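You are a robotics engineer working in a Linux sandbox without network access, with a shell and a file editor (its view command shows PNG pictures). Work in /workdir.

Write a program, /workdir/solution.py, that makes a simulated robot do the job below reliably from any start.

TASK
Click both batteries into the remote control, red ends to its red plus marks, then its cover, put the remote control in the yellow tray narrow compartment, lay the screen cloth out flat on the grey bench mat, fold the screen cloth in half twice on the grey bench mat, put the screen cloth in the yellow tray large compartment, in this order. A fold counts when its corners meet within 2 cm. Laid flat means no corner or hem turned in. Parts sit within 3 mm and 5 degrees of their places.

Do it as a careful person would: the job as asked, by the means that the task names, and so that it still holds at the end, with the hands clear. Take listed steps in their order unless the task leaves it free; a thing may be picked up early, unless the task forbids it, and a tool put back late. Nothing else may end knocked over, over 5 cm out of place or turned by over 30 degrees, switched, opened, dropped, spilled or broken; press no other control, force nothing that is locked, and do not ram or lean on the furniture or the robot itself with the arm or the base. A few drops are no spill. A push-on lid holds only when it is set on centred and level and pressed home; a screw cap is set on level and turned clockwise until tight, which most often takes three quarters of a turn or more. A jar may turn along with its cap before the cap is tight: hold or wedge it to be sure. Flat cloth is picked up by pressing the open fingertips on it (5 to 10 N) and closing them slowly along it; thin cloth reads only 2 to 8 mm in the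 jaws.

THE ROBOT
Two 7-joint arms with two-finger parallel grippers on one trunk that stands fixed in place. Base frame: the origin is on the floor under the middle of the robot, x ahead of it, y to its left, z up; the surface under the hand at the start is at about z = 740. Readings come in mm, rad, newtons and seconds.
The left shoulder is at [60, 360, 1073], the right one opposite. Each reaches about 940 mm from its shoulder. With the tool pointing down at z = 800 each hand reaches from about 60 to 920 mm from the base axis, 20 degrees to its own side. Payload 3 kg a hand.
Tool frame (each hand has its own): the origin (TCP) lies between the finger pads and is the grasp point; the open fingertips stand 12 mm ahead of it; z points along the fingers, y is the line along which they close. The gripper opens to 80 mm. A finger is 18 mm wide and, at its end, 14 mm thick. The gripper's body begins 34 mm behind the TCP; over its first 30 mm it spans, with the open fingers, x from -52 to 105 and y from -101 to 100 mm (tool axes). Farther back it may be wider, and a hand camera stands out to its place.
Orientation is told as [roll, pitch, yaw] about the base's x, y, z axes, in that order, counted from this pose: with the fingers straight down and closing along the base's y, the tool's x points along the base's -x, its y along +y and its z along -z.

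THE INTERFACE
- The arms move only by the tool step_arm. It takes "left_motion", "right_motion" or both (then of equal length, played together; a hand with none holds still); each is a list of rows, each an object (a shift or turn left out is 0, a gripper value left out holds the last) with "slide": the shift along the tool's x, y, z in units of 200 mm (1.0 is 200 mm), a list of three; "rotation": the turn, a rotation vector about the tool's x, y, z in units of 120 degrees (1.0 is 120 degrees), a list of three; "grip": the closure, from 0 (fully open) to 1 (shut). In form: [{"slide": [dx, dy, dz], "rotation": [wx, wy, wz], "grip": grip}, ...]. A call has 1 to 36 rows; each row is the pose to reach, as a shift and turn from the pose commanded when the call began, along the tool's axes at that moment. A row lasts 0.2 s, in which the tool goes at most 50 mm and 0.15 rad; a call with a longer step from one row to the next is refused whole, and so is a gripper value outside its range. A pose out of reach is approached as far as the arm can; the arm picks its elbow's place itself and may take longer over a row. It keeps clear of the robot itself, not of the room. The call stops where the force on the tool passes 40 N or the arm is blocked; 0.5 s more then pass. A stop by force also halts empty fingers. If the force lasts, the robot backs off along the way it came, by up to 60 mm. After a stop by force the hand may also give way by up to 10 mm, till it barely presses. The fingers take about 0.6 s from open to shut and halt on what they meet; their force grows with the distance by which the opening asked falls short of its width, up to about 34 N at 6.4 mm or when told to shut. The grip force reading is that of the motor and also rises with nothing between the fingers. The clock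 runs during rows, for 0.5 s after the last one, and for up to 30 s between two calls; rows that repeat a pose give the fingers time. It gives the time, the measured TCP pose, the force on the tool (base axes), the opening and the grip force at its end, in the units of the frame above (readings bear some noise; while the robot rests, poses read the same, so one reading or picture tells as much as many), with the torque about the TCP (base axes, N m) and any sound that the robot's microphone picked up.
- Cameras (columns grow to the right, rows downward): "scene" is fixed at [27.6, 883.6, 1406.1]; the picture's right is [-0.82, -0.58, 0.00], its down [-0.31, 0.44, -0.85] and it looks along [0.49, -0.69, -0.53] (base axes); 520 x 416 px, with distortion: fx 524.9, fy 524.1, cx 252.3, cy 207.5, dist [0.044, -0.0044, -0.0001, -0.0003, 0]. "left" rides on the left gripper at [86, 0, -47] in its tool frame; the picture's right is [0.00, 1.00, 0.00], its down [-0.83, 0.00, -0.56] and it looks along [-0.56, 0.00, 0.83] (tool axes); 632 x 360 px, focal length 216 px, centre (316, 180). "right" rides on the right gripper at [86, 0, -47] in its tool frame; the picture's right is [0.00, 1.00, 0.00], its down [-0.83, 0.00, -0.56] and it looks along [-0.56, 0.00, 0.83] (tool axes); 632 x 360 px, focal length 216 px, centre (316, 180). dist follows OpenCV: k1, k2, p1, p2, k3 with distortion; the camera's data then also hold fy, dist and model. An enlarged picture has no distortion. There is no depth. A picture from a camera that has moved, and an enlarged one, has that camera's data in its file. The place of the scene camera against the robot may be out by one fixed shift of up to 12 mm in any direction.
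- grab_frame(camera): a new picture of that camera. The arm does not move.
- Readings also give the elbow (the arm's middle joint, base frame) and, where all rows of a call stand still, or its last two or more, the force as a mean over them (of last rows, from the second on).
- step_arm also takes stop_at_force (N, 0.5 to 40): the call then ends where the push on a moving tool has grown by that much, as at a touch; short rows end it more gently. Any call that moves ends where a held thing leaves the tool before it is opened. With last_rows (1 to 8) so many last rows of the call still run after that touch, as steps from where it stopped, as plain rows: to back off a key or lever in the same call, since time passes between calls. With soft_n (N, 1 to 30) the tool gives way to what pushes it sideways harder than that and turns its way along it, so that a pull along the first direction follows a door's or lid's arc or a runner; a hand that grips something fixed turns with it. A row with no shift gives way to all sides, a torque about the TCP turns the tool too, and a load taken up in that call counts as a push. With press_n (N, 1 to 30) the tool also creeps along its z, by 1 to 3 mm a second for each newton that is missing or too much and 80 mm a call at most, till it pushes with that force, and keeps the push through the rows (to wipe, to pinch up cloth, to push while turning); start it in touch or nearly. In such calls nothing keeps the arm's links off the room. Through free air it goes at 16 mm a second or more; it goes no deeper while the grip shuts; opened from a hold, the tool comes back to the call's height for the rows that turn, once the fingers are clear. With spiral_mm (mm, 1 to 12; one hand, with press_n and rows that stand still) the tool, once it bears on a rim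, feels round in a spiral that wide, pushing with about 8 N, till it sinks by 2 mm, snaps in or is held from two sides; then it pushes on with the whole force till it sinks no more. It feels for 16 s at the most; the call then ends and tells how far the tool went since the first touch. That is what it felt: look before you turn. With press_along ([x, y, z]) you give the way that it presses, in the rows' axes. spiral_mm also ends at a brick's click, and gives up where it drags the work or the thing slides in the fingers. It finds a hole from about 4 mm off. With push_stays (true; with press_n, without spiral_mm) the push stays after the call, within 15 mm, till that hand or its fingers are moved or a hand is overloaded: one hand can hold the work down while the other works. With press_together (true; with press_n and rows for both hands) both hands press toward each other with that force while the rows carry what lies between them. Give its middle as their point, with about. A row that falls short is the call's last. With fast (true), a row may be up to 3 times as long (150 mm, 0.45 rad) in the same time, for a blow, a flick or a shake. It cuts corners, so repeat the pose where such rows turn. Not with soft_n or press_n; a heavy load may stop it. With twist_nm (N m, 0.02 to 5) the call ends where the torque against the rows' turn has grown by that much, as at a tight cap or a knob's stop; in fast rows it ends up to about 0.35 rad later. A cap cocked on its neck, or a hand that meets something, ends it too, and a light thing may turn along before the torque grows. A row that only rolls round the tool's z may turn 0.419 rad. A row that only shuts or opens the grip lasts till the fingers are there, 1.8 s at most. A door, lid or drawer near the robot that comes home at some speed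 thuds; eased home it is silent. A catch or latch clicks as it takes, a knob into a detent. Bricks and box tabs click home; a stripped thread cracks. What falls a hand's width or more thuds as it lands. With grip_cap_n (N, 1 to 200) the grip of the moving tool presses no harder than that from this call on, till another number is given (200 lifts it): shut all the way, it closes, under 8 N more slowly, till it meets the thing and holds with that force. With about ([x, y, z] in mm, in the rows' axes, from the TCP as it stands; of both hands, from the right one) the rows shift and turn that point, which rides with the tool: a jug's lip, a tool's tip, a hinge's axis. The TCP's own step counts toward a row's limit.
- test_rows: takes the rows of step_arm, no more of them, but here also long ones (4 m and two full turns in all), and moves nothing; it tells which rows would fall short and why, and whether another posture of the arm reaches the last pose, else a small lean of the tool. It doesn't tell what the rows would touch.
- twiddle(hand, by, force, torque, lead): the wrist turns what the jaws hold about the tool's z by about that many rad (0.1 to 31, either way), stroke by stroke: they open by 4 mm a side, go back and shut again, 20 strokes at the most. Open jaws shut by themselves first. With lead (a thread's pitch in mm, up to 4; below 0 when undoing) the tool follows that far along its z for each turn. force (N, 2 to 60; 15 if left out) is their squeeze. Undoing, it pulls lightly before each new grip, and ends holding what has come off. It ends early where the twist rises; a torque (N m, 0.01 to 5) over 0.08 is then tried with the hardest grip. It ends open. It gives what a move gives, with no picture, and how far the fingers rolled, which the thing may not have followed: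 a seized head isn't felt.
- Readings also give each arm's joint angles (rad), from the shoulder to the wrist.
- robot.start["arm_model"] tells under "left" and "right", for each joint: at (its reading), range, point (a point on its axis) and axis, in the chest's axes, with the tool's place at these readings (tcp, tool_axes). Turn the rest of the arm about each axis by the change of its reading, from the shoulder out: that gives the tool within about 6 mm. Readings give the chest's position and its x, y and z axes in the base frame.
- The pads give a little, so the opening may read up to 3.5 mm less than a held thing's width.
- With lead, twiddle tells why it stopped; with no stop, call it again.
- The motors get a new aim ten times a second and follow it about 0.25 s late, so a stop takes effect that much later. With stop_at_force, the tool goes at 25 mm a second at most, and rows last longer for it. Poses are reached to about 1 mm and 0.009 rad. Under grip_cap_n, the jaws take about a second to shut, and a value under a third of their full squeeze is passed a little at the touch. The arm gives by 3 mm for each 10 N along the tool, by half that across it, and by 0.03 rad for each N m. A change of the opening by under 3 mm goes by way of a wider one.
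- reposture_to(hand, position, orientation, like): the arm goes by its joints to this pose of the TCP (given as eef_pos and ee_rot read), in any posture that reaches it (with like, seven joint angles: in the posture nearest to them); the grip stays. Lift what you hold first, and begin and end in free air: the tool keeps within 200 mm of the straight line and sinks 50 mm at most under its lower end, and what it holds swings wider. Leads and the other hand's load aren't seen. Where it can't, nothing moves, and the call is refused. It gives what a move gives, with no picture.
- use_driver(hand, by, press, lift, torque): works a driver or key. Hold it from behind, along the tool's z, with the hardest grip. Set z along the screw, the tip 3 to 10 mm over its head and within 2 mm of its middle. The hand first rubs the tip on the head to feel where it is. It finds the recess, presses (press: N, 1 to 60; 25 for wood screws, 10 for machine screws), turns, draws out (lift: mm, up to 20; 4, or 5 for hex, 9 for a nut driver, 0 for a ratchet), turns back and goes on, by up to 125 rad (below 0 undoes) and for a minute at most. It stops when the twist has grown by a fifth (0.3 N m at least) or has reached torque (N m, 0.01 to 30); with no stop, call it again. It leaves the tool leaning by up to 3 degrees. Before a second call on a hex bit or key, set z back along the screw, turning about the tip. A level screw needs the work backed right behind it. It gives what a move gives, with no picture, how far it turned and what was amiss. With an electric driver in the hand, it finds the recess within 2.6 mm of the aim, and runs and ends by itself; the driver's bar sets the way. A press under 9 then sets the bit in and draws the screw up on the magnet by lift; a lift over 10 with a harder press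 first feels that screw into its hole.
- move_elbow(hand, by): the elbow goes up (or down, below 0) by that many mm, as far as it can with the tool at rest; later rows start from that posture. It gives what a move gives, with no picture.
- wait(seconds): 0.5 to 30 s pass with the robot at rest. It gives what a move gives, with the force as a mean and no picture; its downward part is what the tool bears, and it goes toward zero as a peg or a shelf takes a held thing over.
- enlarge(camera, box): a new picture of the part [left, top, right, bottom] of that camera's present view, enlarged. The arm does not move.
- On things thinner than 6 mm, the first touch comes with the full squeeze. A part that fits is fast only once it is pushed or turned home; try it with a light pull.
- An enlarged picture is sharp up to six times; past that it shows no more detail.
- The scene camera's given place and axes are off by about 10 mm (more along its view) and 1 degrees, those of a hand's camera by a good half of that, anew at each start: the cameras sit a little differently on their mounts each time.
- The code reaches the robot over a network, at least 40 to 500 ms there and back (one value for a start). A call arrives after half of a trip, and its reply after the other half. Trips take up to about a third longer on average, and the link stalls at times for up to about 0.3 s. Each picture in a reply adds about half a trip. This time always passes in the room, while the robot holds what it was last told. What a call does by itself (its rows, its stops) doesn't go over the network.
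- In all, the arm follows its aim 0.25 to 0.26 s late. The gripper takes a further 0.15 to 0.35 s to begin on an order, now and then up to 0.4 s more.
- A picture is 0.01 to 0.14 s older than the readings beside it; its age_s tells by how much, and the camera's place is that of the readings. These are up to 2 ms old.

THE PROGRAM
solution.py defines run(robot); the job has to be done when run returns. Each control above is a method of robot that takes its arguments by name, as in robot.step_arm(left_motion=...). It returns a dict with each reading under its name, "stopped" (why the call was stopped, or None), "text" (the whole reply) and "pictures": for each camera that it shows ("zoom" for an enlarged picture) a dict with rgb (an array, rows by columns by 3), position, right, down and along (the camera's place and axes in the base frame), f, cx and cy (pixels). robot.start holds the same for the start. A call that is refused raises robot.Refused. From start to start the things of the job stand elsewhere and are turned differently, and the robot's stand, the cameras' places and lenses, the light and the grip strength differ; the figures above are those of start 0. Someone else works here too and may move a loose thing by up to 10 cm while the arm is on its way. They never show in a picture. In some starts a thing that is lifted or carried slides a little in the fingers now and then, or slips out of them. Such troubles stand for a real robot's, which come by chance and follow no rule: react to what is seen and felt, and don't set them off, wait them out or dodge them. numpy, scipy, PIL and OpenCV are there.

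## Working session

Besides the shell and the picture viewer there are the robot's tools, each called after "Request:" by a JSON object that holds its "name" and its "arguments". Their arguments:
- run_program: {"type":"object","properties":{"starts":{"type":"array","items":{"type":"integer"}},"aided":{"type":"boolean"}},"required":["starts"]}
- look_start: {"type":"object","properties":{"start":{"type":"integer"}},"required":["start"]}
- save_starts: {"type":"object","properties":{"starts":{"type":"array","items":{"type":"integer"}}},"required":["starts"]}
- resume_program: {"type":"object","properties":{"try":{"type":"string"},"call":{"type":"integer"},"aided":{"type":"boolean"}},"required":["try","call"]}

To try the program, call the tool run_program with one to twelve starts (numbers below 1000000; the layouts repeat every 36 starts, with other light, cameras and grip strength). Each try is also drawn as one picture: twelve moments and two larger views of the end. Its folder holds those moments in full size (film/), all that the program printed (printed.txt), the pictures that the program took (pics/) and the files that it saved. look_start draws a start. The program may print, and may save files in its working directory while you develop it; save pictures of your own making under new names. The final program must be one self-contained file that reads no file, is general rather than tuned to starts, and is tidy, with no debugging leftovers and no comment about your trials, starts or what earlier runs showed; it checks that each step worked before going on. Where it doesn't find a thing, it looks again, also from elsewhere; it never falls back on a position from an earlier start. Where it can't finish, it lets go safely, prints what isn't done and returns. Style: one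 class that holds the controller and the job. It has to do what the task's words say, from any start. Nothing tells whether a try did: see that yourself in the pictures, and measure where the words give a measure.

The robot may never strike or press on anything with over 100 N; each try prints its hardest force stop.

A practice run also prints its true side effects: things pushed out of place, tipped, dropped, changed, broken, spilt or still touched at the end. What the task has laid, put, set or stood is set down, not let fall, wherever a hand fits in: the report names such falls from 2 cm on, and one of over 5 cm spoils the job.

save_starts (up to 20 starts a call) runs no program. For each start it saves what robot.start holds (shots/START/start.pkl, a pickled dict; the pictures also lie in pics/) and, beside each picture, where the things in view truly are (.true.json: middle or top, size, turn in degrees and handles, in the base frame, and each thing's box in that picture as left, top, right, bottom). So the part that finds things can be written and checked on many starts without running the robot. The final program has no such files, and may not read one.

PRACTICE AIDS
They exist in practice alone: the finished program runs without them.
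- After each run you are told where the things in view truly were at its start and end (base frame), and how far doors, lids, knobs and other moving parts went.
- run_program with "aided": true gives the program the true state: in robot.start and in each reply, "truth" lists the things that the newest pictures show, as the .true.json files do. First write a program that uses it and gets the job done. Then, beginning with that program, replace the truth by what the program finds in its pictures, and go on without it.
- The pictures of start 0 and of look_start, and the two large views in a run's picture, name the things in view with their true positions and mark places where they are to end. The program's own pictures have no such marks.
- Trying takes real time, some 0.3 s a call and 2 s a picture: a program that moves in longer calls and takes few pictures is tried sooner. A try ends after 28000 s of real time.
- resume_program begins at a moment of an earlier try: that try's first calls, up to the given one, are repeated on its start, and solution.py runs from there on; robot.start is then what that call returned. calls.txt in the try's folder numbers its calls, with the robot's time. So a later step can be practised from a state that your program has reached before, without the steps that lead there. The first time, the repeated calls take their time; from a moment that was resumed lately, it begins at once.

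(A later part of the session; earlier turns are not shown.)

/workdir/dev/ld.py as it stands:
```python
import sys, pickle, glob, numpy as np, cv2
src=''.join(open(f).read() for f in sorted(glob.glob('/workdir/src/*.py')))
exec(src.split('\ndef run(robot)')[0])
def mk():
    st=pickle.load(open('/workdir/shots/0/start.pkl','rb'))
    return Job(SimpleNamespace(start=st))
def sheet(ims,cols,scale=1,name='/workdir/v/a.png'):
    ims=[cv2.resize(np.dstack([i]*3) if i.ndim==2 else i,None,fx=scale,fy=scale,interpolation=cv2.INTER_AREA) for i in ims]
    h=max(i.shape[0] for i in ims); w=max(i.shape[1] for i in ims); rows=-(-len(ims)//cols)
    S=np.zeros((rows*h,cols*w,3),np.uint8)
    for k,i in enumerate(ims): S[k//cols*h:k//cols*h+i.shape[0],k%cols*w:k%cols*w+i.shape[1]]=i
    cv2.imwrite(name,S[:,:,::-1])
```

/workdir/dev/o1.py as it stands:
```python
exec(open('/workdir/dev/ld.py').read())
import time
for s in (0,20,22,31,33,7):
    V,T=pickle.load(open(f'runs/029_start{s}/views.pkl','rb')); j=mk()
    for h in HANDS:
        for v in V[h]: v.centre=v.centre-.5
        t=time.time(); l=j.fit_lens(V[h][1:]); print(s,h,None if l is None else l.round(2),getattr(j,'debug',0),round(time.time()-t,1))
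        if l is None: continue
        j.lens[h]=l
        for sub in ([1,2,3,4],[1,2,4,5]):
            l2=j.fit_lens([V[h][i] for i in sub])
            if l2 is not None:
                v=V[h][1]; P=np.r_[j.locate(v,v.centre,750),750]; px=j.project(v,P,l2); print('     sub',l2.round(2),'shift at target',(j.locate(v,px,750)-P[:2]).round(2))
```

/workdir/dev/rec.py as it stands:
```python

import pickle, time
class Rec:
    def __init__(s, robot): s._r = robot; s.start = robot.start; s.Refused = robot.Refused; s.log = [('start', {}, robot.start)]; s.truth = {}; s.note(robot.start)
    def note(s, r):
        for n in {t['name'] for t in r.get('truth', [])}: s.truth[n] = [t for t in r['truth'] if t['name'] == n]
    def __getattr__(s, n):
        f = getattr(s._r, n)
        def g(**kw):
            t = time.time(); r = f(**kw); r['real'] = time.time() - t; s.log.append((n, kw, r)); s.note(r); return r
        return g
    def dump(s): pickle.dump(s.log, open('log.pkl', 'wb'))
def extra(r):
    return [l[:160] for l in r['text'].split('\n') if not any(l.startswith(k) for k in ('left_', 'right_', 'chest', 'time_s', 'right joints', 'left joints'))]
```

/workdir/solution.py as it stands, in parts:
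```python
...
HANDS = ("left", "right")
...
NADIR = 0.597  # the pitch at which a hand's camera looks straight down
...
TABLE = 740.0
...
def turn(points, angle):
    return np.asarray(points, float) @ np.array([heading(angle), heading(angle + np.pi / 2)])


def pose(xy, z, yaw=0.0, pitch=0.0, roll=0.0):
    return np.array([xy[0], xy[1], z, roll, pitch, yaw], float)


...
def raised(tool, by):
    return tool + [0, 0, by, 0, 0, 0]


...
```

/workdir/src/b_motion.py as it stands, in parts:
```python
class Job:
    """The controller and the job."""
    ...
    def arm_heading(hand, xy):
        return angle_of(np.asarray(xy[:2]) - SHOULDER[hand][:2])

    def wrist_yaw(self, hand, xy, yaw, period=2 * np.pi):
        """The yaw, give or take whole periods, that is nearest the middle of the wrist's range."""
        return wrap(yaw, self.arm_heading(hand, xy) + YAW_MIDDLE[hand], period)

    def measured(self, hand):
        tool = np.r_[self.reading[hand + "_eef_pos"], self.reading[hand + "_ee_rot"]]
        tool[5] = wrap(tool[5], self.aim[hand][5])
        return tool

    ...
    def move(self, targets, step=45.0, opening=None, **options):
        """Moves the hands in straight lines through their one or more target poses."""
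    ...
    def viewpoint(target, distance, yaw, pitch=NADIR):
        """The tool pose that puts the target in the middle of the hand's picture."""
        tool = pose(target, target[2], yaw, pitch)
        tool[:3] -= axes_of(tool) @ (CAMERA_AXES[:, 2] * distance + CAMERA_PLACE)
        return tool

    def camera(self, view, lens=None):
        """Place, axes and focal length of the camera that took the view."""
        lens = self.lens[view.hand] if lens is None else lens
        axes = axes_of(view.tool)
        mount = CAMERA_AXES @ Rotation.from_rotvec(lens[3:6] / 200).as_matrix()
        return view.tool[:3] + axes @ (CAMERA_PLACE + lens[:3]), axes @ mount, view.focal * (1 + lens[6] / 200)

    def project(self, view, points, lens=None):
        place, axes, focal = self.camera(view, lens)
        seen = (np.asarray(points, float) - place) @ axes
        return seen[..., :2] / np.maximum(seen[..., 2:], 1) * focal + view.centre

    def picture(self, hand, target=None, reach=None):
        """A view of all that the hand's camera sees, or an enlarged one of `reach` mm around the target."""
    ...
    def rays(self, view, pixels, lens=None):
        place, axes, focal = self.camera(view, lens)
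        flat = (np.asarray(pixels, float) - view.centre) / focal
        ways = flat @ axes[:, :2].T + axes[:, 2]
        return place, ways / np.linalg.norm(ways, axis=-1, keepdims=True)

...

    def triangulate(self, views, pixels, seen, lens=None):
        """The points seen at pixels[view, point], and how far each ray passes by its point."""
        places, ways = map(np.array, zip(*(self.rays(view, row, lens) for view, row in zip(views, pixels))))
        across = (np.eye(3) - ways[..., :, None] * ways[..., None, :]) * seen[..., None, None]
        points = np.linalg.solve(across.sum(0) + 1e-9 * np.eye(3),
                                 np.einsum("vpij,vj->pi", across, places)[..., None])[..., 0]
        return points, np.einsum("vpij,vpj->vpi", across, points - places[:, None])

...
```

View /workdir/v/a.png

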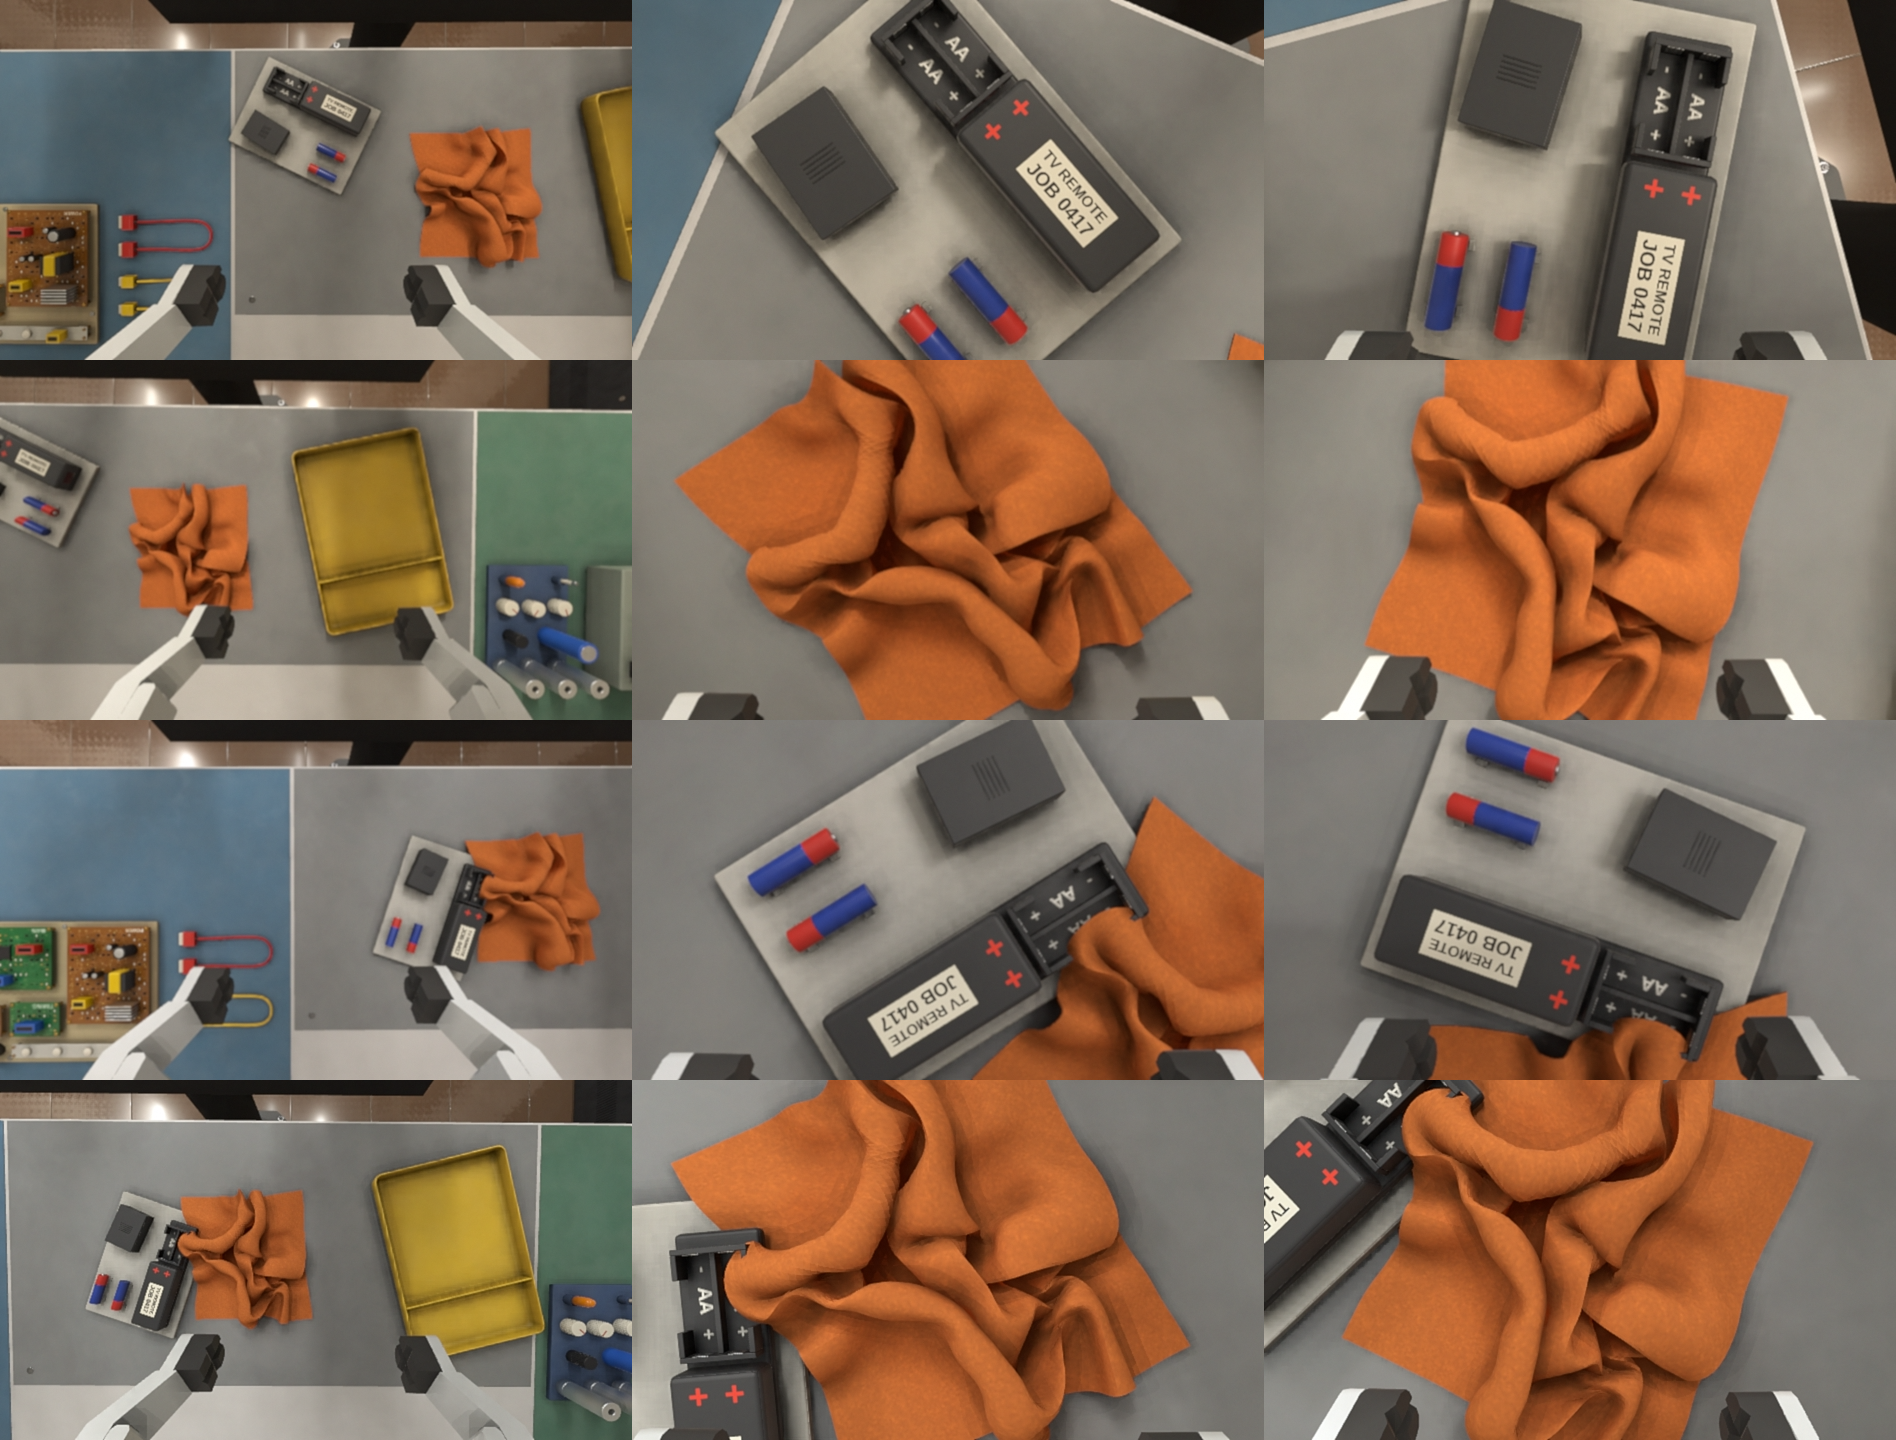

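```bash
cd /workdir && python3 - <<'E'
s=open('src/b_motion.py').read()
i=s.index('    def triangulate(')
s=s[:i]+'''    def triangulate(self, views, pixels, seen, lens):
        """The points seen at pixels[view, point], and each view's misses, in mm at 200 mm from the camera."""
        places, ways = map(np.array, zip(*(self.rays(view, row, lens) for view, row in zip(views, pixels))))
        across = (np.eye(3) - ways[..., :, None] * ways[..., None, :]) * seen[..., None, None]
        points = np.linalg.solve(across.sum(0) + 1e-9 * np.eye(3),
                                 np.einsum("vpij,vj->pi", across, places)[..., None])[..., 0]
        misses = [(self.project(view, points, lens) - row) * 200 / view.focal for view, row in zip(views, pixels)]
        return points, misses * seen[..., None]

    def fit_lens(self, views):
        """The camera's errors of mounting and focal length, from details matched between the views."""
        sift = cv2.SIFT_create(contrastThreshold=0.008, enable_precise_upscale=True)
        found = [sift.detectAndCompute(cv2.cvtColor(view.rgb, cv2.COLOR_RGB2GRAY), None) for view in views]
        if min(len(spots) for spots, _ in found) < 10:
            return None
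        pixels = np.zeros((len(views), len(found[0][0]), 2))
        seen = np.zeros(pixels.shape[:2], bool)
        for index, (spots, looks) in enumerate(found):
            for best, second in cv2.BFMatcher().knnMatch(found[0][1], looks, k=2):
                if best.distance < 0.75 * second.distance:
                    pixels[index, best.queryIdx] = spots[best.trainIdx].pt
                    seen[index, best.queryIdx] = True
        lens = np.zeros(7)
        for limit in (9.0, 3.0, 1.0, 0.4):
            used = seen.copy()
            for index in range(1, len(views)):
                pair = [0, index]
                points, misses = self.triangulate([views[0], views[index]], pixels[pair], seen[pair], lens)
                used[index] &= (np.linalg.norm(misses[0], axis=-1) < limit) & (np.abs(points[:, 2] - 765) < 60)
            used &= np.linalg.norm(self.triangulate(views, pixels, used, lens)[1], axis=-1).max(0) < 1.5 * limit
            if used[1:].sum(1).min() < 6:
                return None
            tracks = used.sum(0) > 1
            lens = least_squares(
                lambda guess: np.r_[self.triangulate(views, pixels[:, tracks], used[:, tracks], guess)[1].ravel(),
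                                    0.03 * guess], lens, loss="soft_l1", f_scale=limit / 4).x
        self.debug = used.sum(1), self.triangulate(views, pixels[:, tracks], used[:, tracks], lens)[1][used[:, tracks]].std().round(3)
        return lens
'''
open('src/b_motion.py','w').write(s)
E
python3 dev/o1.py 2>&1 | head -40
cat > dev/t2.py <<'E'
def run(robot):
    t0 = time.time(); robot = Rec(robot); j = Job(robot); V = {}
    j.move({'left': j.viewpoint([480, 280, TABLE], 370, 0), 'right': j.viewpoint([480, -200, TABLE], 370, 0)})
    for h in HANDS: V[h] = [j.picture(h)]
    T = dict(robot.truth); tg = {'right': np.array(T['remote board'][0]['centre']) + [0, 0, 10], 'left': np.array(T['screen cloth'][0]['centre'])}
    for h in ('left', 'right'):
        o = 'left' if h == 'right' else 'right'
        j.move({o: pose([430, 430 if o == 'left' else -430], 1000)})
        az = j.arm_heading(h, tg[h])
        for dy, p, d, sh in ((0, NADIR, 260, (0, 0)), (.9, NADIR, 200, (0, 60)), (0, .15, 190, (0, 0)), (-.9, NADIR, 200, (0, -60)), (0, NADIR, 190, (60, 0))):
            if not j.move({h: j.viewpoint(tg[h] + np.r_[turn(sh, az + dy), 0], d, az + dy, p)}): print(h, dy, p, extra(j.reading))
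            V[h].append(j.picture(h, tg[h], 95))
    V['close'] = []
    rem = T['remote control'][0]; ry = np.radians(rem['yaw'])
    for c, z, reach in ((rem['centre'][:2] + turn([-10, 0], ry), 770, 75), (T['battery cover'][0]['centre'][:2], 766, 45), (np.mean([b['centre'][:2] for b in T['battery']], 0), 755, 50)):
        c = np.r_[c, z]
        if not j.move({h: j.viewpoint(c, 165, az)}): print('close', extra(j.reading))
        V['close'].append(j.picture(h, c, reach))
    pickle.dump((V, T), open('views.pkl', 'wb'))
    b = T['remote board'][0]; by = np.radians(b['yaw']); c = np.array(b['centre'][:2]) + turn([20, 0], by)
    yaw = j.wrist_yaw(h, c, by + np.pi / 2, np.pi)
    j.move({h: pose(c, 830, yaw)}, opening=40); j.move({h: pose(c, 765, yaw)}, step=20)
    j.move({h: [j.aim[h]] * 3}, press_n=8); print(j.measured(h).round(2), j.reading[h + '_wrist_force'])
    j.move({h: j.aim[h] + [0, -50, 0, 0, 0, 0]}, step=8, press_n=8); print(j.reading[h + '_wrist_force'], extra(j.reading))
    j.move({h: raised(j.aim[h], 100)})
    print('real', round(time.time() - t0), time.strftime('%X'))
E
cat src/*.py dev/rec.py dev/t2.py > solution.py
```

```text
0 left [ 4.66  1.26 -6.3  -2.84 -0.23 -1.8   1.61] (array([669, 163,  68, 176,  56]), np.float64(0.153)) 0.7
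     sub [ 6.18  1.08 -8.67 -2.93 -0.   -0.19 -6.91] shift at target [-0.24  0.03]
     sub [ 3.7   1.53 -5.21 -2.7  -0.42 -5.92 -0.93] shift at target [ 0.   -0.05]
0 right [ 1.63 -0.23  5.19 -1.48  0.6   2.05 -6.04] (array([806, 161, 113, 185, 122]), np.float64(0.127)) 0.5
     sub [  2.03  -0.24   5.29  -1.72   0.52  -0.96 -11.92] shift at target [0.03 0.11]
     sub [ 1.57 -0.69  5.8  -1.92  1.1   3.01  3.57] shift at target [-0.19 -0.3 ]
20 left [-3.63 -0.    9.59 -1.21 -3.65 -1.76  1.46] (array([1669,  290,  105,  221,  134]), np.float64(0.144)) 0.9
     sub [-2.79  0.1   8.37 -1.15 -3.76  0.98 -0.85] shift at target [0.13 0.  ]
     sub [-3.53  0.19  9.45 -1.22 -3.83 -2.76  2.2 ] shift at target [0.01 0.04]
20 right [-5.59 -0.02  3.37 -0.12  0.07  0.03 -1.64] (array([723,  40,  65,  93,  45]), np.float64(0.115)) 0.6
     sub [-5.52 -0.09  2.85  0.09  0.09  0.17 -0.05] shift at target [0.02 0.05]
     sub [-6.33 -0.16  3.92  0.11  0.15 -0.07 -0.71] shift at target [-0.    0.03]
22 left [ 1.01  2.16 -0.32 -2.76  0.43 -1.78  0.64] (array([1718,  316,  126,  221,  123]), np.float64(0.118)) 0.8
     sub [ 1.13  2.11 -0.48 -2.77  0.47 -1.43  0.17] shift at target [-0.01 -0.  ]
     sub [ 0.79  1.89 -0.06 -2.73  0.68 -1.6  -0.07] shift at target [-0.01 -0.07]
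22 right [-0.57 -5.78 -5.42  0.91  4.49  5.12 13.31] (array([859, 210,  80, 208, 167]), np.float64(0.137)) 0.5
     sub [ 1.07 -6.32 -8.34  0.9   4.98 -1.26  1.78] shift at target [-0.03 -0.24]
     sub [ 0.15 -6.06 -6.07  0.84  4.69 10.73 17.33] shift at target [0.04 0.02]
31 left [  1.33   2.42 -13.06   1.82  -2.87   2.24  15.31] (array([1286,  222,  105,  179,  129]), np.float64(0.143)) 0.6
     sub [  5.16   1.38 -18.42   0.76  -1.92   1.62 -14.85] shift at target [-0.94  0.56]
     sub [  0.39   2.69 -12.31   1.88  -2.86  -4.77   7.1 ] shift at target [-0.41  0.03]
31 right [-4.15  0.62 -1.83 -1.45  1.29  1.2  -9.13] (array([745, 134,  74, 151, 106]), np.float64(0.124)) 0.6
     sub [-4.84  0.67 -0.31 -1.48  1.07  0.89  0.08] shift at target [0.29 0.24]
     sub [-2.79  0.44 -2.54 -2.27  1.3  10.43 -9.  ] shift at target [-0.4   0.24]
33 left [-1.84  0.11 12.58 -0.89 -0.96 -0.6   0.6 ] (array([1394,  205,  115,  190,  116]), np.float64(0.163)) 0.7
     sub [-1.6   0.1  12.   -0.78 -0.98 -0.88 -0.57] shift at target [0.02 0.02]
     sub [-2.51 -0.26 13.27 -0.73 -0.61 -1.08 -0.54] shift at target [-0.   -0.08]
33 right [-1.15  3.55  0.03 -0.74  2.23 -0.49 -6.96] (array([622, 100,  60, 124,  77]), np.float64(0.151)) 0.6
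     sub [  0.18   3.51  -1.23  -1.08   2.47  -7.11 -13.03] shift at target [ 0.15 -0.27]
     sub [-0.83  2.98 -0.17 -0.93  2.62  4.46 -1.66] shift at target [-0.16 -0.03]
7 left [ 3.03 -4.01 -7.51  1.21 -0.98  0.84 -0.49] (array([1300,  230,   96,  190,  111]), np.float64(0.102)) 0.6
     sub [ 3.19 -3.93 -7.94  1.33 -1.01  1.09  1.47] shift at target [ 0.03 -0.06]
     sub [ 2.46 -4.   -6.52  1.11 -1.06  0.72 -4.08] shift at target [-0.01  0.1 ]
7 right [ 2.86  3.54 -4.4  -2.42 -1.25  5.47 -6.62] (array([581, 122,  84, 109,  91]), np.float64(0.142)) 0.4
     sub [ 1.71  3.07 -3.02 -2.21 -0.84  6.9  -1.14] shift at target [ 0.17 -0.02]
     sub [ 2.7   3.28 -4.45 -2.28 -1.03  6.36 -6.5 ] shift at target [ 0.05 -0.02]
```

Request:
{"name": "run_program", "arguments": {"starts": [1,2,3,4,5,6,8,18], "aided": true}}

```text
start 1: the program ran to its end; ended at 56 s after 36 calls; force stops 1, the hardest at 40 N; side effects: none; picture: runs/030_start1/film.png
truly, at the start (base frame, mm): remote control middle [379.0, -177.0, 761.0], turned 98.0 degrees; battery middle [436.0, -110.0, 755.0], turned 98.0 degrees; battery middle [471.0, -105.0, 755.0], turned -82.0 degrees; battery cover middle [467.0, -216.0, 757.0], turned 92.0 degrees; yellow tray narrow compartment top [601.0, 412.0, 744.0], turned -79.0 degrees; screen cloth middle [427.0, 127.0, 753.0], its own corners [[355.0, -12.0, 741.0], [551.0, 64.0, 741.0], [495.0, 254.0, 744.0], [290.0, 179.0, 742.0]], 43% lying open; grey bench mat top [480.0, 111.0, 740.0], turned 0.0 degrees; yellow tray large compartment top [450.0, 384.0, 744.0], turned -79.0 degrees; red loom middle [570.0, -436.0, 743.0]; yellow loom middle [670.0, -436.0, 743.0]; remote board middle [421.0, -172.0, 745.0],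 turned 8.0 degrees; red plug middle [547.0, -518.0, 745.0], turned -85.0 degrees; red plug middle [593.0, -518.0, 745.0], turned -95.0 degrees; yellow tray middle [494.0, 392.0, 752.0], turned -79.0 degrees; yellow plug middle [647.0, -518.0, 745.0], turned -76.0 degrees; yellow plug middle [693.0, -518.0, 745.0], turned -109.0 degrees
truly, at the end (base frame, mm): remote control middle [375.0, -186.0, 761.0], turned 96.0 degrees; battery middle [436.0, -117.0, 755.0], turned 97.0 degrees; battery middle [472.0, -112.0, 755.0], turned -83.0 degrees; battery cover middle [468.0, -226.0, 757.0], turned 92.0 degrees; yellow tray narrow compartment top [601.0, 412.0, 744.0], turned -79.0 degrees; screen cloth middle [427.0, 127.0, 753.0], its own corners [[355.0, -12.0, 741.0], [551.0, 64.0, 741.0], [495.0, 254.0, 744.0], [290.0, 179.0, 742.0]], 43% lying open; grey bench mat top [480.0, 111.0, 740.0], turned 0.0 degrees; yellow tray large compartment top [450.0, 384.0, 744.0], turned -79.0 degrees; remote board middle [421.0, -179.0, 745.0], turned 7.0 degrees; yellow tray middle [494.0, 392.0, 752.0], turned -79.0 degrees; pilot bulb middle [550.0, 610.0, 765.0], turned -90.0 degrees; control knob middle [595.0, 610.0, 756.0], turned -40.0 degrees; yellow loom middle [670.0, -436.0, 743.0]; control knob middle [597.0, 655.0, 756.0], turned -125.0 degrees; fuse cap middle [647.0, 620.0, 761.0], turned -90.0 degrees; cartridge fuse middle [550.0, 700.0, 764.0], turned -90.0 degrees
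[ 441.2  -169.1   760.1     0.      0.      1.71] [-1.5, -0.3, 8.9]
[0.6, -0.6, -0.7] ['stops so far: 1, the hardest at 40 N', 'stopped in row 5 (right hand): the force on the tool passed its limit at 40 N (the readings are from after the stop); the commanded pose is now the measured one']
real 75 20:05:00

start 2: the program ran to its end; ended at 45 s after 36 calls; force stops 0; side effects: none; picture: runs/030_start2/film.png
truly, at the start (base frame, mm): remote control middle [400.0, -142.0, 761.0], turned 94.0 degrees; battery middle [461.0, -78.0, 755.0], turned 94.0 degrees; battery middle [497.0, -76.0, 755.0], turned -86.0 degrees; battery cover middle [485.0, -187.0, 757.0], turned 88.0 degrees; yellow tray narrow compartment top [612.0, 410.0, 744.0], turned -67.0 degrees; screen cloth middle [517.0, 98.0, 753.0], its own corners [[454.0, -44.0, 755.0], [645.0, 40.0, 741.0], [579.0, 229.0, 743.0], [378.0, 142.0, 742.0]], 43% lying open; grey bench mat top [480.0, 111.0, 740.0], turned 0.0 degrees; yellow tray large compartment top [471.0, 351.0, 744.0], turned -67.0 degrees; remote board middle [442.0, -139.0, 745.0], turned 4.0 degrees; yellow tray middle [512.0, 368.0, 752.0], turned -67.0 degrees; red loom middle [570.0, -436.0, 743.0]; yellow loom middle [670.0, -436.0, 743.0]; red plug middle [547.0, -518.0, 745.0], turned -85.0 degrees; red plug middle [593.0, -518.0, 745.0], turned -95.0 degrees; yellow plug middle [647.0, -518.0, 745.0], turned -76.0 degrees; yellow plug middle [693.0, -518.0, 745.0], turned -109.0 degrees
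truly, at the end (base frame, mm): remote control middle [397.0, -158.0, 761.0], turned 92.0 degrees; battery middle [462.0, -94.0, 755.0], turned 93.0 degrees; battery middle [497.0, -92.0, 755.0], turned -87.0 degrees; battery cover middle [484.0, -230.0, 757.0], turned 90.0 degrees; yellow tray narrow compartment top [612.0, 410.0, 744.0], turned -67.0 degrees; screen cloth middle [517.0, 98.0, 753.0], its own corners [[454.0, -47.0, 741.0], [645.0, 40.0, 741.0], [579.0, 229.0, 743.0], [378.0, 142.0, 742.0]], 43% lying open; grey bench mat top [480.0, 111.0, 740.0], turned 0.0 degrees; yellow tray large compartment top [471.0, 351.0, 744.0], turned -67.0 degrees; remote board middle [442.0, -155.0, 745.0], turned 3.0 degrees; yellow tray middle [512.0, 368.0, 752.0], turned -67.0 degrees; pilot bulb middle [550.0, 610.0, 765.0], turned -90.0 degrees; control knob middle [595.0, 610.0, 756.0], turned -40.0 degrees; control knob middle [597.0, 655.0, 756.0], turned -125.0 degrees; fuse cap middle [647.0, 620.0, 761.0], turned -90.0 degrees; cartridge fuse middle [550.0, 700.0, 764.0], turned -90.0 degrees; screening can middle [700.0, 607.0, 778.0], turned -90.0 degrees
[ 462.5  -139.1   760.4     0.      0.      1.64] [-2.2, -2.1, 8.5]
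[-0.2, 7.5, 9.3] []
real 67 20:04:46

start 3: the program ran to its end; ended at 46 s after 36 calls; force stops 1, the hardest at 40 N; side effects: none; picture: runs/030_start3/film.png
truly, at the start (base frame, mm): remote control middle [483.0, -230.0, 761.0], turned -173.0 degrees; battery middle [416.0, -173.0, 755.0], turned -173.0 degrees; battery middle [412.0, -137.0, 755.0], turned 7.0 degrees; battery cover middle [523.0, -142.0, 757.0], turned -179.0 degrees; yellow tray narrow compartment top [622.0, 398.0, 744.0], turned -90.0 degrees; screen cloth middle [527.0, 87.0, 753.0], its own corners [[438.0, -42.0, 741.0], [642.0, 8.0, 741.0], [612.0, 203.0, 744.0], [399.0, 156.0, 742.0]], 43% lying open; grey bench mat top [480.0, 111.0, 740.0], turned 0.0 degrees; yellow tray large compartment top [468.0, 398.0, 744.0], turned -90.0 degrees; remote board middle [478.0, -188.0, 745.0], turned 97.0 degrees; red loom middle [570.0, -436.0, 743.0]; yellow loom middle [670.0, -436.0, 743.0]; yellow tray middle [513.0, 398.0, 752.0], turned -90.0 degrees; red plug middle [547.0, -518.0, 745.0], turned -85.0 degrees; red plug middle [593.0, -518.0, 745.0], turned -95.0 degrees; yellow plug middle [647.0, -518.0, 745.0], turned -76.0 degrees; yellow plug middle [693.0, -518.0, 745.0], turned -109.0 degrees
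truly, at the end (base frame, mm): remote control middle [484.0, -237.0, 761.0], turned -173.0 degrees; battery middle [416.0, -173.0, 755.0], turned -173.0 degrees; battery middle [412.0, -137.0, 755.0], turned 7.0 degrees; battery cover middle [523.0, -142.0, 757.0], turned -179.0 degrees; yellow tray narrow compartment top [622.0, 398.0, 744.0], turned -90.0 degrees; screen cloth middle [527.0, 87.0, 753.0], its own corners [[438.0, -42.0, 741.0], [642.0, 8.0, 741.0], [612.0, 203.0, 744.0], [399.0, 156.0, 742.0]], 43% lying open; grey bench mat top [480.0, 111.0, 740.0], turned 0.0 degrees; yellow tray large compartment top [468.0, 398.0, 744.0], turned -90.0 degrees; remote board middle [478.0, -188.0, 745.0], turned 97.0 degrees; yellow tray middle [513.0, 398.0, 752.0], turned -90.0 degrees; red loom middle [570.0, -436.0, 743.0]; pilot bulb middle [550.0, 610.0, 765.0], turned -90.0 degrees; control knob middle [595.0, 610.0, 756.0], turned -40.0 degrees; yellow loom middle [670.0, -436.0, 743.0]; control knob middle [597.0, 655.0, 756.0], turned -125.0 degrees; fuse cap middle [647.0, 620.0, 761.0], turned -90.0 degrees
[ 4.753e+02 -1.676e+02  7.601e+02  0.000e+00 -0.000e+00  1.200e-01] [-1.1, 0.1, 10.1]
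[0.5, 0.4, 0.5] ['stops so far: 1, the hardest at 40 N', 'stopped in row 3 (right hand): the force on the tool passed its limit at 40 N (the readings are from after the stop); the commanded pose is now the measured one']
real 57 20:05:16

start 4: the program ran to its end; ended at 50 s after 36 calls; force stops 1, the hardest at 40 N; side effects: none; picture: runs/030_start4/film.png
truly, at the start (base frame, mm): remote control middle [530.0, -159.0, 761.0], turned -171.0 degrees; battery middle [461.0, -104.0, 755.0], turned -171.0 degrees; battery middle [455.0, -69.0, 755.0], turned 9.0 degrees; battery cover middle [567.0, -70.0, 757.0], turned -177.0 degrees; yellow tray narrow compartment top [600.0, 368.0, 744.0], turned -86.0 degrees; screen cloth middle [520.0, 115.0, 753.0], its own corners [[443.0, -22.0, 741.0], [642.0, 47.0, 741.0], [593.0, 239.0, 744.0], [385.0, 172.0, 742.0]], 43% lying open; grey bench mat top [480.0, 111.0, 740.0], turned 0.0 degrees; yellow tray large compartment top [446.0, 358.0, 744.0], turned -86.0 degrees; remote board middle [524.0, -117.0, 745.0], turned 99.0 degrees; red loom middle [570.0, -436.0, 743.0]; yellow tray middle [491.0, 361.0, 752.0], turned -86.0 degrees; yellow loom middle [670.0, -436.0, 743.0]; red plug middle [547.0, -518.0, 745.0], turned -85.0 degrees; red plug middle [593.0, -518.0, 745.0], turned -95.0 degrees; yellow plug middle [647.0, -518.0, 745.0], turned -76.0 degrees; yellow plug middle [693.0, -518.0, 745.0], turned -109.0 degrees
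truly, at the end (base frame, mm): remote control middle [530.0, -167.0, 761.0], turned -170.0 degrees; battery middle [461.0, -104.0, 755.0], turned -171.0 degrees; battery middle [455.0, -69.0, 755.0], turned 9.0 degrees; battery cover middle [567.0, -70.0, 757.0], turned -177.0 degrees; yellow tray narrow compartment top [600.0, 368.0, 744.0], turned -86.0 degrees; screen cloth middle [520.0, 115.0, 753.0], its own corners [[443.0, -22.0, 741.0], [642.0, 47.0, 741.0], [593.0, 239.0, 744.0], [385.0, 172.0, 742.0]], 43% lying open; grey bench mat top [480.0, 111.0, 740.0], turned 0.0 degrees; yellow tray large compartment top [446.0, 358.0, 744.0], turned -86.0 degrees; remote board middle [524.0, -117.0, 745.0], turned 99.0 degrees; yellow tray middle [491.0, 361.0, 752.0], turned -86.0 degrees; pilot bulb middle [550.0, 610.0, 765.0], turned -90.0 degrees; control knob middle [595.0, 610.0, 756.0], turned -40.0 degrees; red loom middle [570.0, -436.0, 743.0]; control knob middle [597.0, 655.0, 756.0], turned -125.0 degrees; fuse cap middle [647.0, 620.0, 761.0], turned -90.0 degrees; cartridge fuse middle [550.0, 700.0, 764.0], turned -90.0 degrees
[ 5.220e+02 -9.630e+01  7.602e+02  0.000e+00 -0.000e+00  1.500e-01] [-5.3, -2.4, 13.6]
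[-0.5, 0.8, -0.1] ['stops so far: 1, the hardest at 40 N', 'stopped in row 3 (right hand): the force on the tool passed its limit at 40 N (the readings are from after the stop); the commanded pose is now the measured one']
real 62 20:05:24

start 5: the program ran to its end; ended at 56 s after 36 calls; force stops 1, the hardest at 40 N; side effects: none; picture: runs/030_start5/film.png
truly, at the start (base frame, mm): remote control middle [451.0, -130.0, 761.0], turned 53.0 degrees; battery middle [539.0, -121.0, 755.0], turned 53.0 degrees; battery middle [568.0, -143.0, 755.0], turned -127.0 degrees; battery cover middle [486.0, -219.0, 757.0], turned 47.0 degrees; yellow tray narrow compartment top [602.0, 335.0, 744.0], turned -116.0 degrees; screen cloth middle [438.0, 112.0, 753.0], its own corners [[356.0, -22.0, 741.0], [557.0, 39.0, 741.0], [516.0, 233.0, 744.0], [306.0, 174.0, 742.0]], 43% lying open; grey bench mat top [480.0, 111.0, 740.0], turned 0.0 degrees; yellow tray large compartment top [463.0, 403.0, 744.0], turned -116.0 degrees; remote board middle [485.0, -155.0, 745.0], turned -37.0 degrees; red loom middle [570.0, -436.0, 743.0]; yellow loom middle [670.0, -436.0, 743.0]; yellow tray middle [504.0, 383.0, 752.0], turned -116.0 degrees; red plug middle [547.0, -518.0, 745.0], turned -85.0 degrees; red plug middle [593.0, -518.0, 745.0], turned -95.0 degrees; yellow plug middle [647.0, -518.0, 745.0], turned -76.0 degrees; yellow plug middle [693.0, -518.0, 745.0], turned -109.0 degrees
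truly, at the end (base frame, mm): remote control middle [451.0, -129.0, 761.0], turned 52.0 degrees; battery middle [539.0, -121.0, 755.0], turned 53.0 degrees; battery middle [568.0, -143.0, 755.0], turned -127.0 degrees; battery cover middle [483.0, -224.0, 757.0], turned 44.0 degrees; yellow tray narrow compartment top [602.0, 335.0, 744.0], turned -116.0 degrees; screen cloth middle [438.0, 112.0, 753.0], its own corners [[356.0, -22.0, 741.0], [557.0, 39.0, 741.0], [516.0, 233.0, 744.0], [306.0, 174.0, 742.0]], 43% lying open; grey bench mat top [480.0, 111.0, 740.0], turned 0.0 degrees; yellow tray large compartment top [463.0, 403.0, 744.0], turned -116.0 degrees; remote board middle [485.0, -155.0, 745.0], turned -37.0 degrees; yellow tray middle [504.0, 383.0, 752.0], turned -116.0 degrees; pilot bulb middle [550.0, 610.0, 765.0], turned -90.0 degrees; control knob middle [595.0, 610.0, 756.0], turned -40.0 degrees; control knob middle [597.0, 655.0, 756.0], turned -125.0 degrees; fuse cap middle [647.0, 620.0, 761.0], turned -90.0 degrees; cartridge fuse middle [550.0, 700.0, 764.0], turned -90.0 degrees; screening can middle [700.0, 607.0, 778.0], turned -90.0 degrees
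[ 501.8  -167.5   760.3     0.      0.      0.92] [-4.0, -3.0, 9.9]
[-0.4, -0.1, 0.2] ['stops so far: 1, the hardest at 40 N', 'stopped in row 5 (right hand): the force on the tool passed its limit at 40 N (the readings are from after the stop); the commanded pose is now the measured one']
real 75 20:04:53

start 6: the program ran to its end; ended at 57 s after 36 calls; force stops 1, the hardest at 40 N; side effects: none; picture: runs/030_start6/film.png
truly, at the start (base frame, mm): remote control middle [396.0, -265.0, 761.0], turned 91.0 degrees; battery middle [460.0, -205.0, 755.0], turned 91.0 degrees; battery middle [496.0, -204.0, 755.0], turned -89.0 degrees; battery cover middle [478.0, -315.0, 757.0], turned 85.0 degrees; yellow tray narrow compartment top [565.0, 399.0, 744.0], turned -105.0 degrees; screen cloth middle [483.0, 176.0, 753.0], its own corners [[363.0, 74.0, 741.0], [574.0, 70.0, 741.0], [595.0, 266.0, 743.0], [377.0, 276.0, 742.0]], 43% lying open; grey bench mat top [480.0, 160.0, 740.0], turned 0.0 degrees; yellow tray large compartment top [417.0, 439.0, 744.0], turned -105.0 degrees; remote board middle [438.0, -265.0, 745.0], turned 1.0 degrees; yellow tray middle [460.0, 428.0, 752.0], turned -105.0 degrees; red loom middle [570.0, -386.0, 743.0]; yellow loom middle [670.0, -386.0, 743.0]; red plug middle [547.0, -468.0, 745.0], turned -85.0 degrees; red plug middle [593.0, -468.0, 745.0], turned -95.0 degrees; yellow plug middle [647.0, -468.0, 745.0], turned -76.0 degrees; yellow plug middle [693.0, -468.0, 745.0], turned -109.0 degrees
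truly, at the end (base frame, mm): remote control middle [392.0, -266.0, 761.0], turned 90.0 degrees; battery middle [460.0, -206.0, 755.0], turned 91.0 degrees; battery middle [496.0, -205.0, 755.0], turned -89.0 degrees; battery cover middle [478.0, -318.0, 757.0], turned 85.0 degrees; yellow tray narrow compartment top [565.0, 399.0, 744.0], turned -105.0 degrees; screen cloth middle [483.0, 176.0, 753.0], its own corners [[363.0, 74.0, 741.0], [574.0, 70.0, 741.0], [595.0, 266.0, 743.0], [377.0, 276.0, 742.0]], 43% lying open; grey bench mat top [480.0, 160.0, 740.0], turned 0.0 degrees; yellow tray large compartment top [417.0, 439.0, 744.0], turned -105.0 degrees; remote board middle [438.0, -266.0, 745.0], turned 1.0 degrees; red loom middle [570.0, -386.0, 743.0]; red plug middle [547.0, -468.0, 745.0], turned -85.0 degrees; yellow tray middle [460.0, 428.0, 752.0], turned -105.0 degrees; yellow loom middle [670.0, -386.0, 743.0]; pilot bulb middle [550.0, 660.0, 765.0], turned -90.0 degrees; control knob middle [595.0, 660.0, 756.0], turned -40.0 degrees; fuse cap middle [647.0, 670.0, 761.0], turned -90.0 degrees
[ 457.4  -264.9   760.2     0.      0.      1.59] [-1.4, -1.8, 9.4]
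[-0.4, -0.2, -1.1] ['stops so far: 1, the hardest at 40 N', 'stopped in row 4 (right hand): the force on the tool passed its limit at 40 N (the readings are from after the stop); the commanded pose is now the measured one']
real 75 20:04:54

start 8: the program ran to its end; ended at 63 s after 37 calls; force stops 1, the hardest at 40 N; side effects: none; picture: runs/030_start8/film.png
truly, at the start (base frame, mm): remote control middle [516.0, -209.0, 761.0], turned -55.0 degrees; battery middle [497.0, -295.0, 755.0], turned -55.0 degrees; battery middle [468.0, -316.0, 755.0], turned 125.0 degrees; battery cover middle [420.0, -215.0, 757.0], turned -61.0 degrees; yellow tray narrow compartment top [603.0, 381.0, 744.0], turned -78.0 degrees; screen cloth middle [472.0, 66.0, 753.0], its own corners [[383.0, -64.0, 741.0], [588.0, -13.0, 741.0], [556.0, 183.0, 744.0], [343.0, 135.0, 742.0]], 42% lying open; grey bench mat top [480.0, 111.0, 740.0], turned 0.0 degrees; yellow tray large compartment top [453.0, 348.0, 744.0], turned -78.0 degrees; red loom middle [570.0, -436.0, 743.0]; remote board middle [481.0, -233.0, 745.0], turned -145.0 degrees; yellow loom middle [670.0, -436.0, 743.0]; red plug middle [593.0, -518.0, 745.0], turned -95.0 degrees; red plug middle [547.0, -518.0, 745.0], turned -85.0 degrees; yellow tray middle [497.0, 358.0, 752.0], turned -78.0 degrees; yellow plug middle [647.0, -518.0, 745.0], turned -76.0 degrees; yellow plug middle [693.0, -518.0, 745.0], turned -109.0 degrees
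truly, at the end (base frame, mm): remote control middle [517.0, -207.0, 761.0], turned -55.0 degrees; battery middle [497.0, -295.0, 755.0], turned -55.0 degrees; battery middle [468.0, -316.0, 755.0], turned 125.0 degrees; battery cover middle [420.0, -215.0, 757.0], turned -61.0 degrees; yellow tray narrow compartment top [603.0, 381.0, 744.0], turned -78.0 degrees; screen cloth middle [472.0, 66.0, 753.0], its own corners [[383.0, -64.0, 741.0], [588.0, -13.0, 741.0], [556.0, 183.0, 744.0], [343.0, 135.0, 742.0]], 42% lying open; grey bench mat top [480.0, 111.0, 740.0], turned 0.0 degrees; yellow tray large compartment top [453.0, 348.0, 744.0], turned -78.0 degrees; remote board middle [481.0, -233.0, 745.0], turned -145.0 degrees; red loom middle [570.0, -436.0, 743.0]; yellow tray middle [497.0, 358.0, 752.0], turned -78.0 degrees; yellow loom middle [670.0, -436.0, 743.0]; pilot bulb middle [550.0, 610.0, 765.0], turned -90.0 degrees; control knob middle [595.0, 610.0, 756.0], turned -40.0 degrees; yellow plug middle [647.0, -518.0, 745.0], turned -76.0 degrees; control knob middle [597.0, 655.0, 756.0], turned -125.0 degrees
[ 464.5  -243.4   760.2     0.      0.      2.18] [-1.7, -1.2, 8.9]
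[-0.1, -0.3, -0.6] ['stops so far: 1, the hardest at 40 N', 'stopped in row 2 (right hand): the force on the tool passed its limit at 40 N (the readings are from after the stop); the commanded pose is now the measured one']
real 77 20:04:54

start 18: the program ran to its end; ended at 47 s after 36 calls; force stops 1, the hardest at 40 N; side effects: none; picture: runs/030_start18/film.png
truly, at the start (base frame, mm): remote control middle [487.0, -90.0, 762.0], turned 73.0 degrees; battery middle [577.0, -45.0, 755.0], turned 70.0 degrees; battery middle [611.0, -58.0, 755.0], turned -110.0 degrees; battery cover middle [555.0, -155.0, 757.0], turned 64.0 degrees; yellow tray narrow compartment top [693.0, 364.0, 744.0], turned -96.0 degrees; screen cloth middle [608.0, 92.0, 754.0], its own corners [[510.0, -32.0, 749.0], [718.0, 3.0, 741.0], [701.0, 204.0, 744.0], [485.0, 171.0, 742.0]], 43% lying open; grey bench mat top [530.0, 111.0, 740.0], turned 0.0 degrees; yellow tray large compartment top [540.0, 380.0, 744.0], turned -96.0 degrees; red loom middle [620.0, -436.0, 743.0]; yellow tray middle [584.0, 375.0, 752.0], turned -96.0 degrees; yellow loom middle [720.0, -436.0, 743.0]; red plug middle [597.0, -518.0, 745.0], turned -85.0 degrees; red plug middle [643.0, -518.0, 745.0], turned -95.0 degrees; yellow plug middle [697.0, -518.0, 745.0], turned -76.0 degrees; yellow plug middle [743.0, -518.0, 745.0], turned -109.0 degrees; remote board middle [535.0, -94.0, 745.0], turned -20.0 degrees
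truly, at the end (base frame, mm): remote control middle [487.0, -90.0, 762.0], turned 73.0 degrees; battery middle [577.0, -46.0, 755.0], turned 70.0 degrees; battery middle [610.0, -58.0, 755.0], turned -110.0 degrees; battery cover middle [550.0, -168.0, 757.0], turned 62.0 degrees; yellow tray narrow compartment top [693.0, 364.0, 744.0], turned -96.0 degrees; screen cloth middle [608.0, 92.0, 754.0], its own corners [[510.0, -32.0, 749.0], [718.0, 3.0, 741.0], [701.0, 204.0, 744.0], [485.0, 171.0, 742.0]], 43% lying open; grey bench mat top [530.0, 111.0, 740.0], turned 0.0 degrees; yellow tray large compartment top [540.0, 380.0, 744.0], turned -96.0 degrees; remote board middle [535.0, -94.0, 745.0], turned -20.0 degrees; yellow tray middle [584.0, 375.0, 752.0], turned -96.0 degrees; pilot bulb middle [600.0, 610.0, 765.0], turned -90.0 degrees; control knob middle [645.0, 610.0, 756.0], turned -40.0 degrees; control knob middle [647.0, 655.0, 756.0], turned -125.0 degrees; cartridge fuse middle [600.0, 700.0, 764.0], turned -90.0 degrees; fuse cap middle [697.0, 620.0, 761.0], turned -90.0 degrees; fittings board middle [675.0, 655.0, 750.0], turned -90.0 degrees
left 0 0.597 ['left hand out of reach, approached as far as the arm can: row 6 (row 6: the arm is stretched; short by 21.0 mm and 0.122 rad)']
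[ 554.5  -101.4   760.      0.      0.      1.22] [-3.6, -4.3, 12.4]
[-1.0, -0.2, 0.7] ['stops so far: 1, the hardest at 40 N', 'stopped in row 6 (right hand): the force on the tool passed its limit at 40 N (the readings are from after the stop); the commanded pose is now the measured one']
real 67 20:04:45
```

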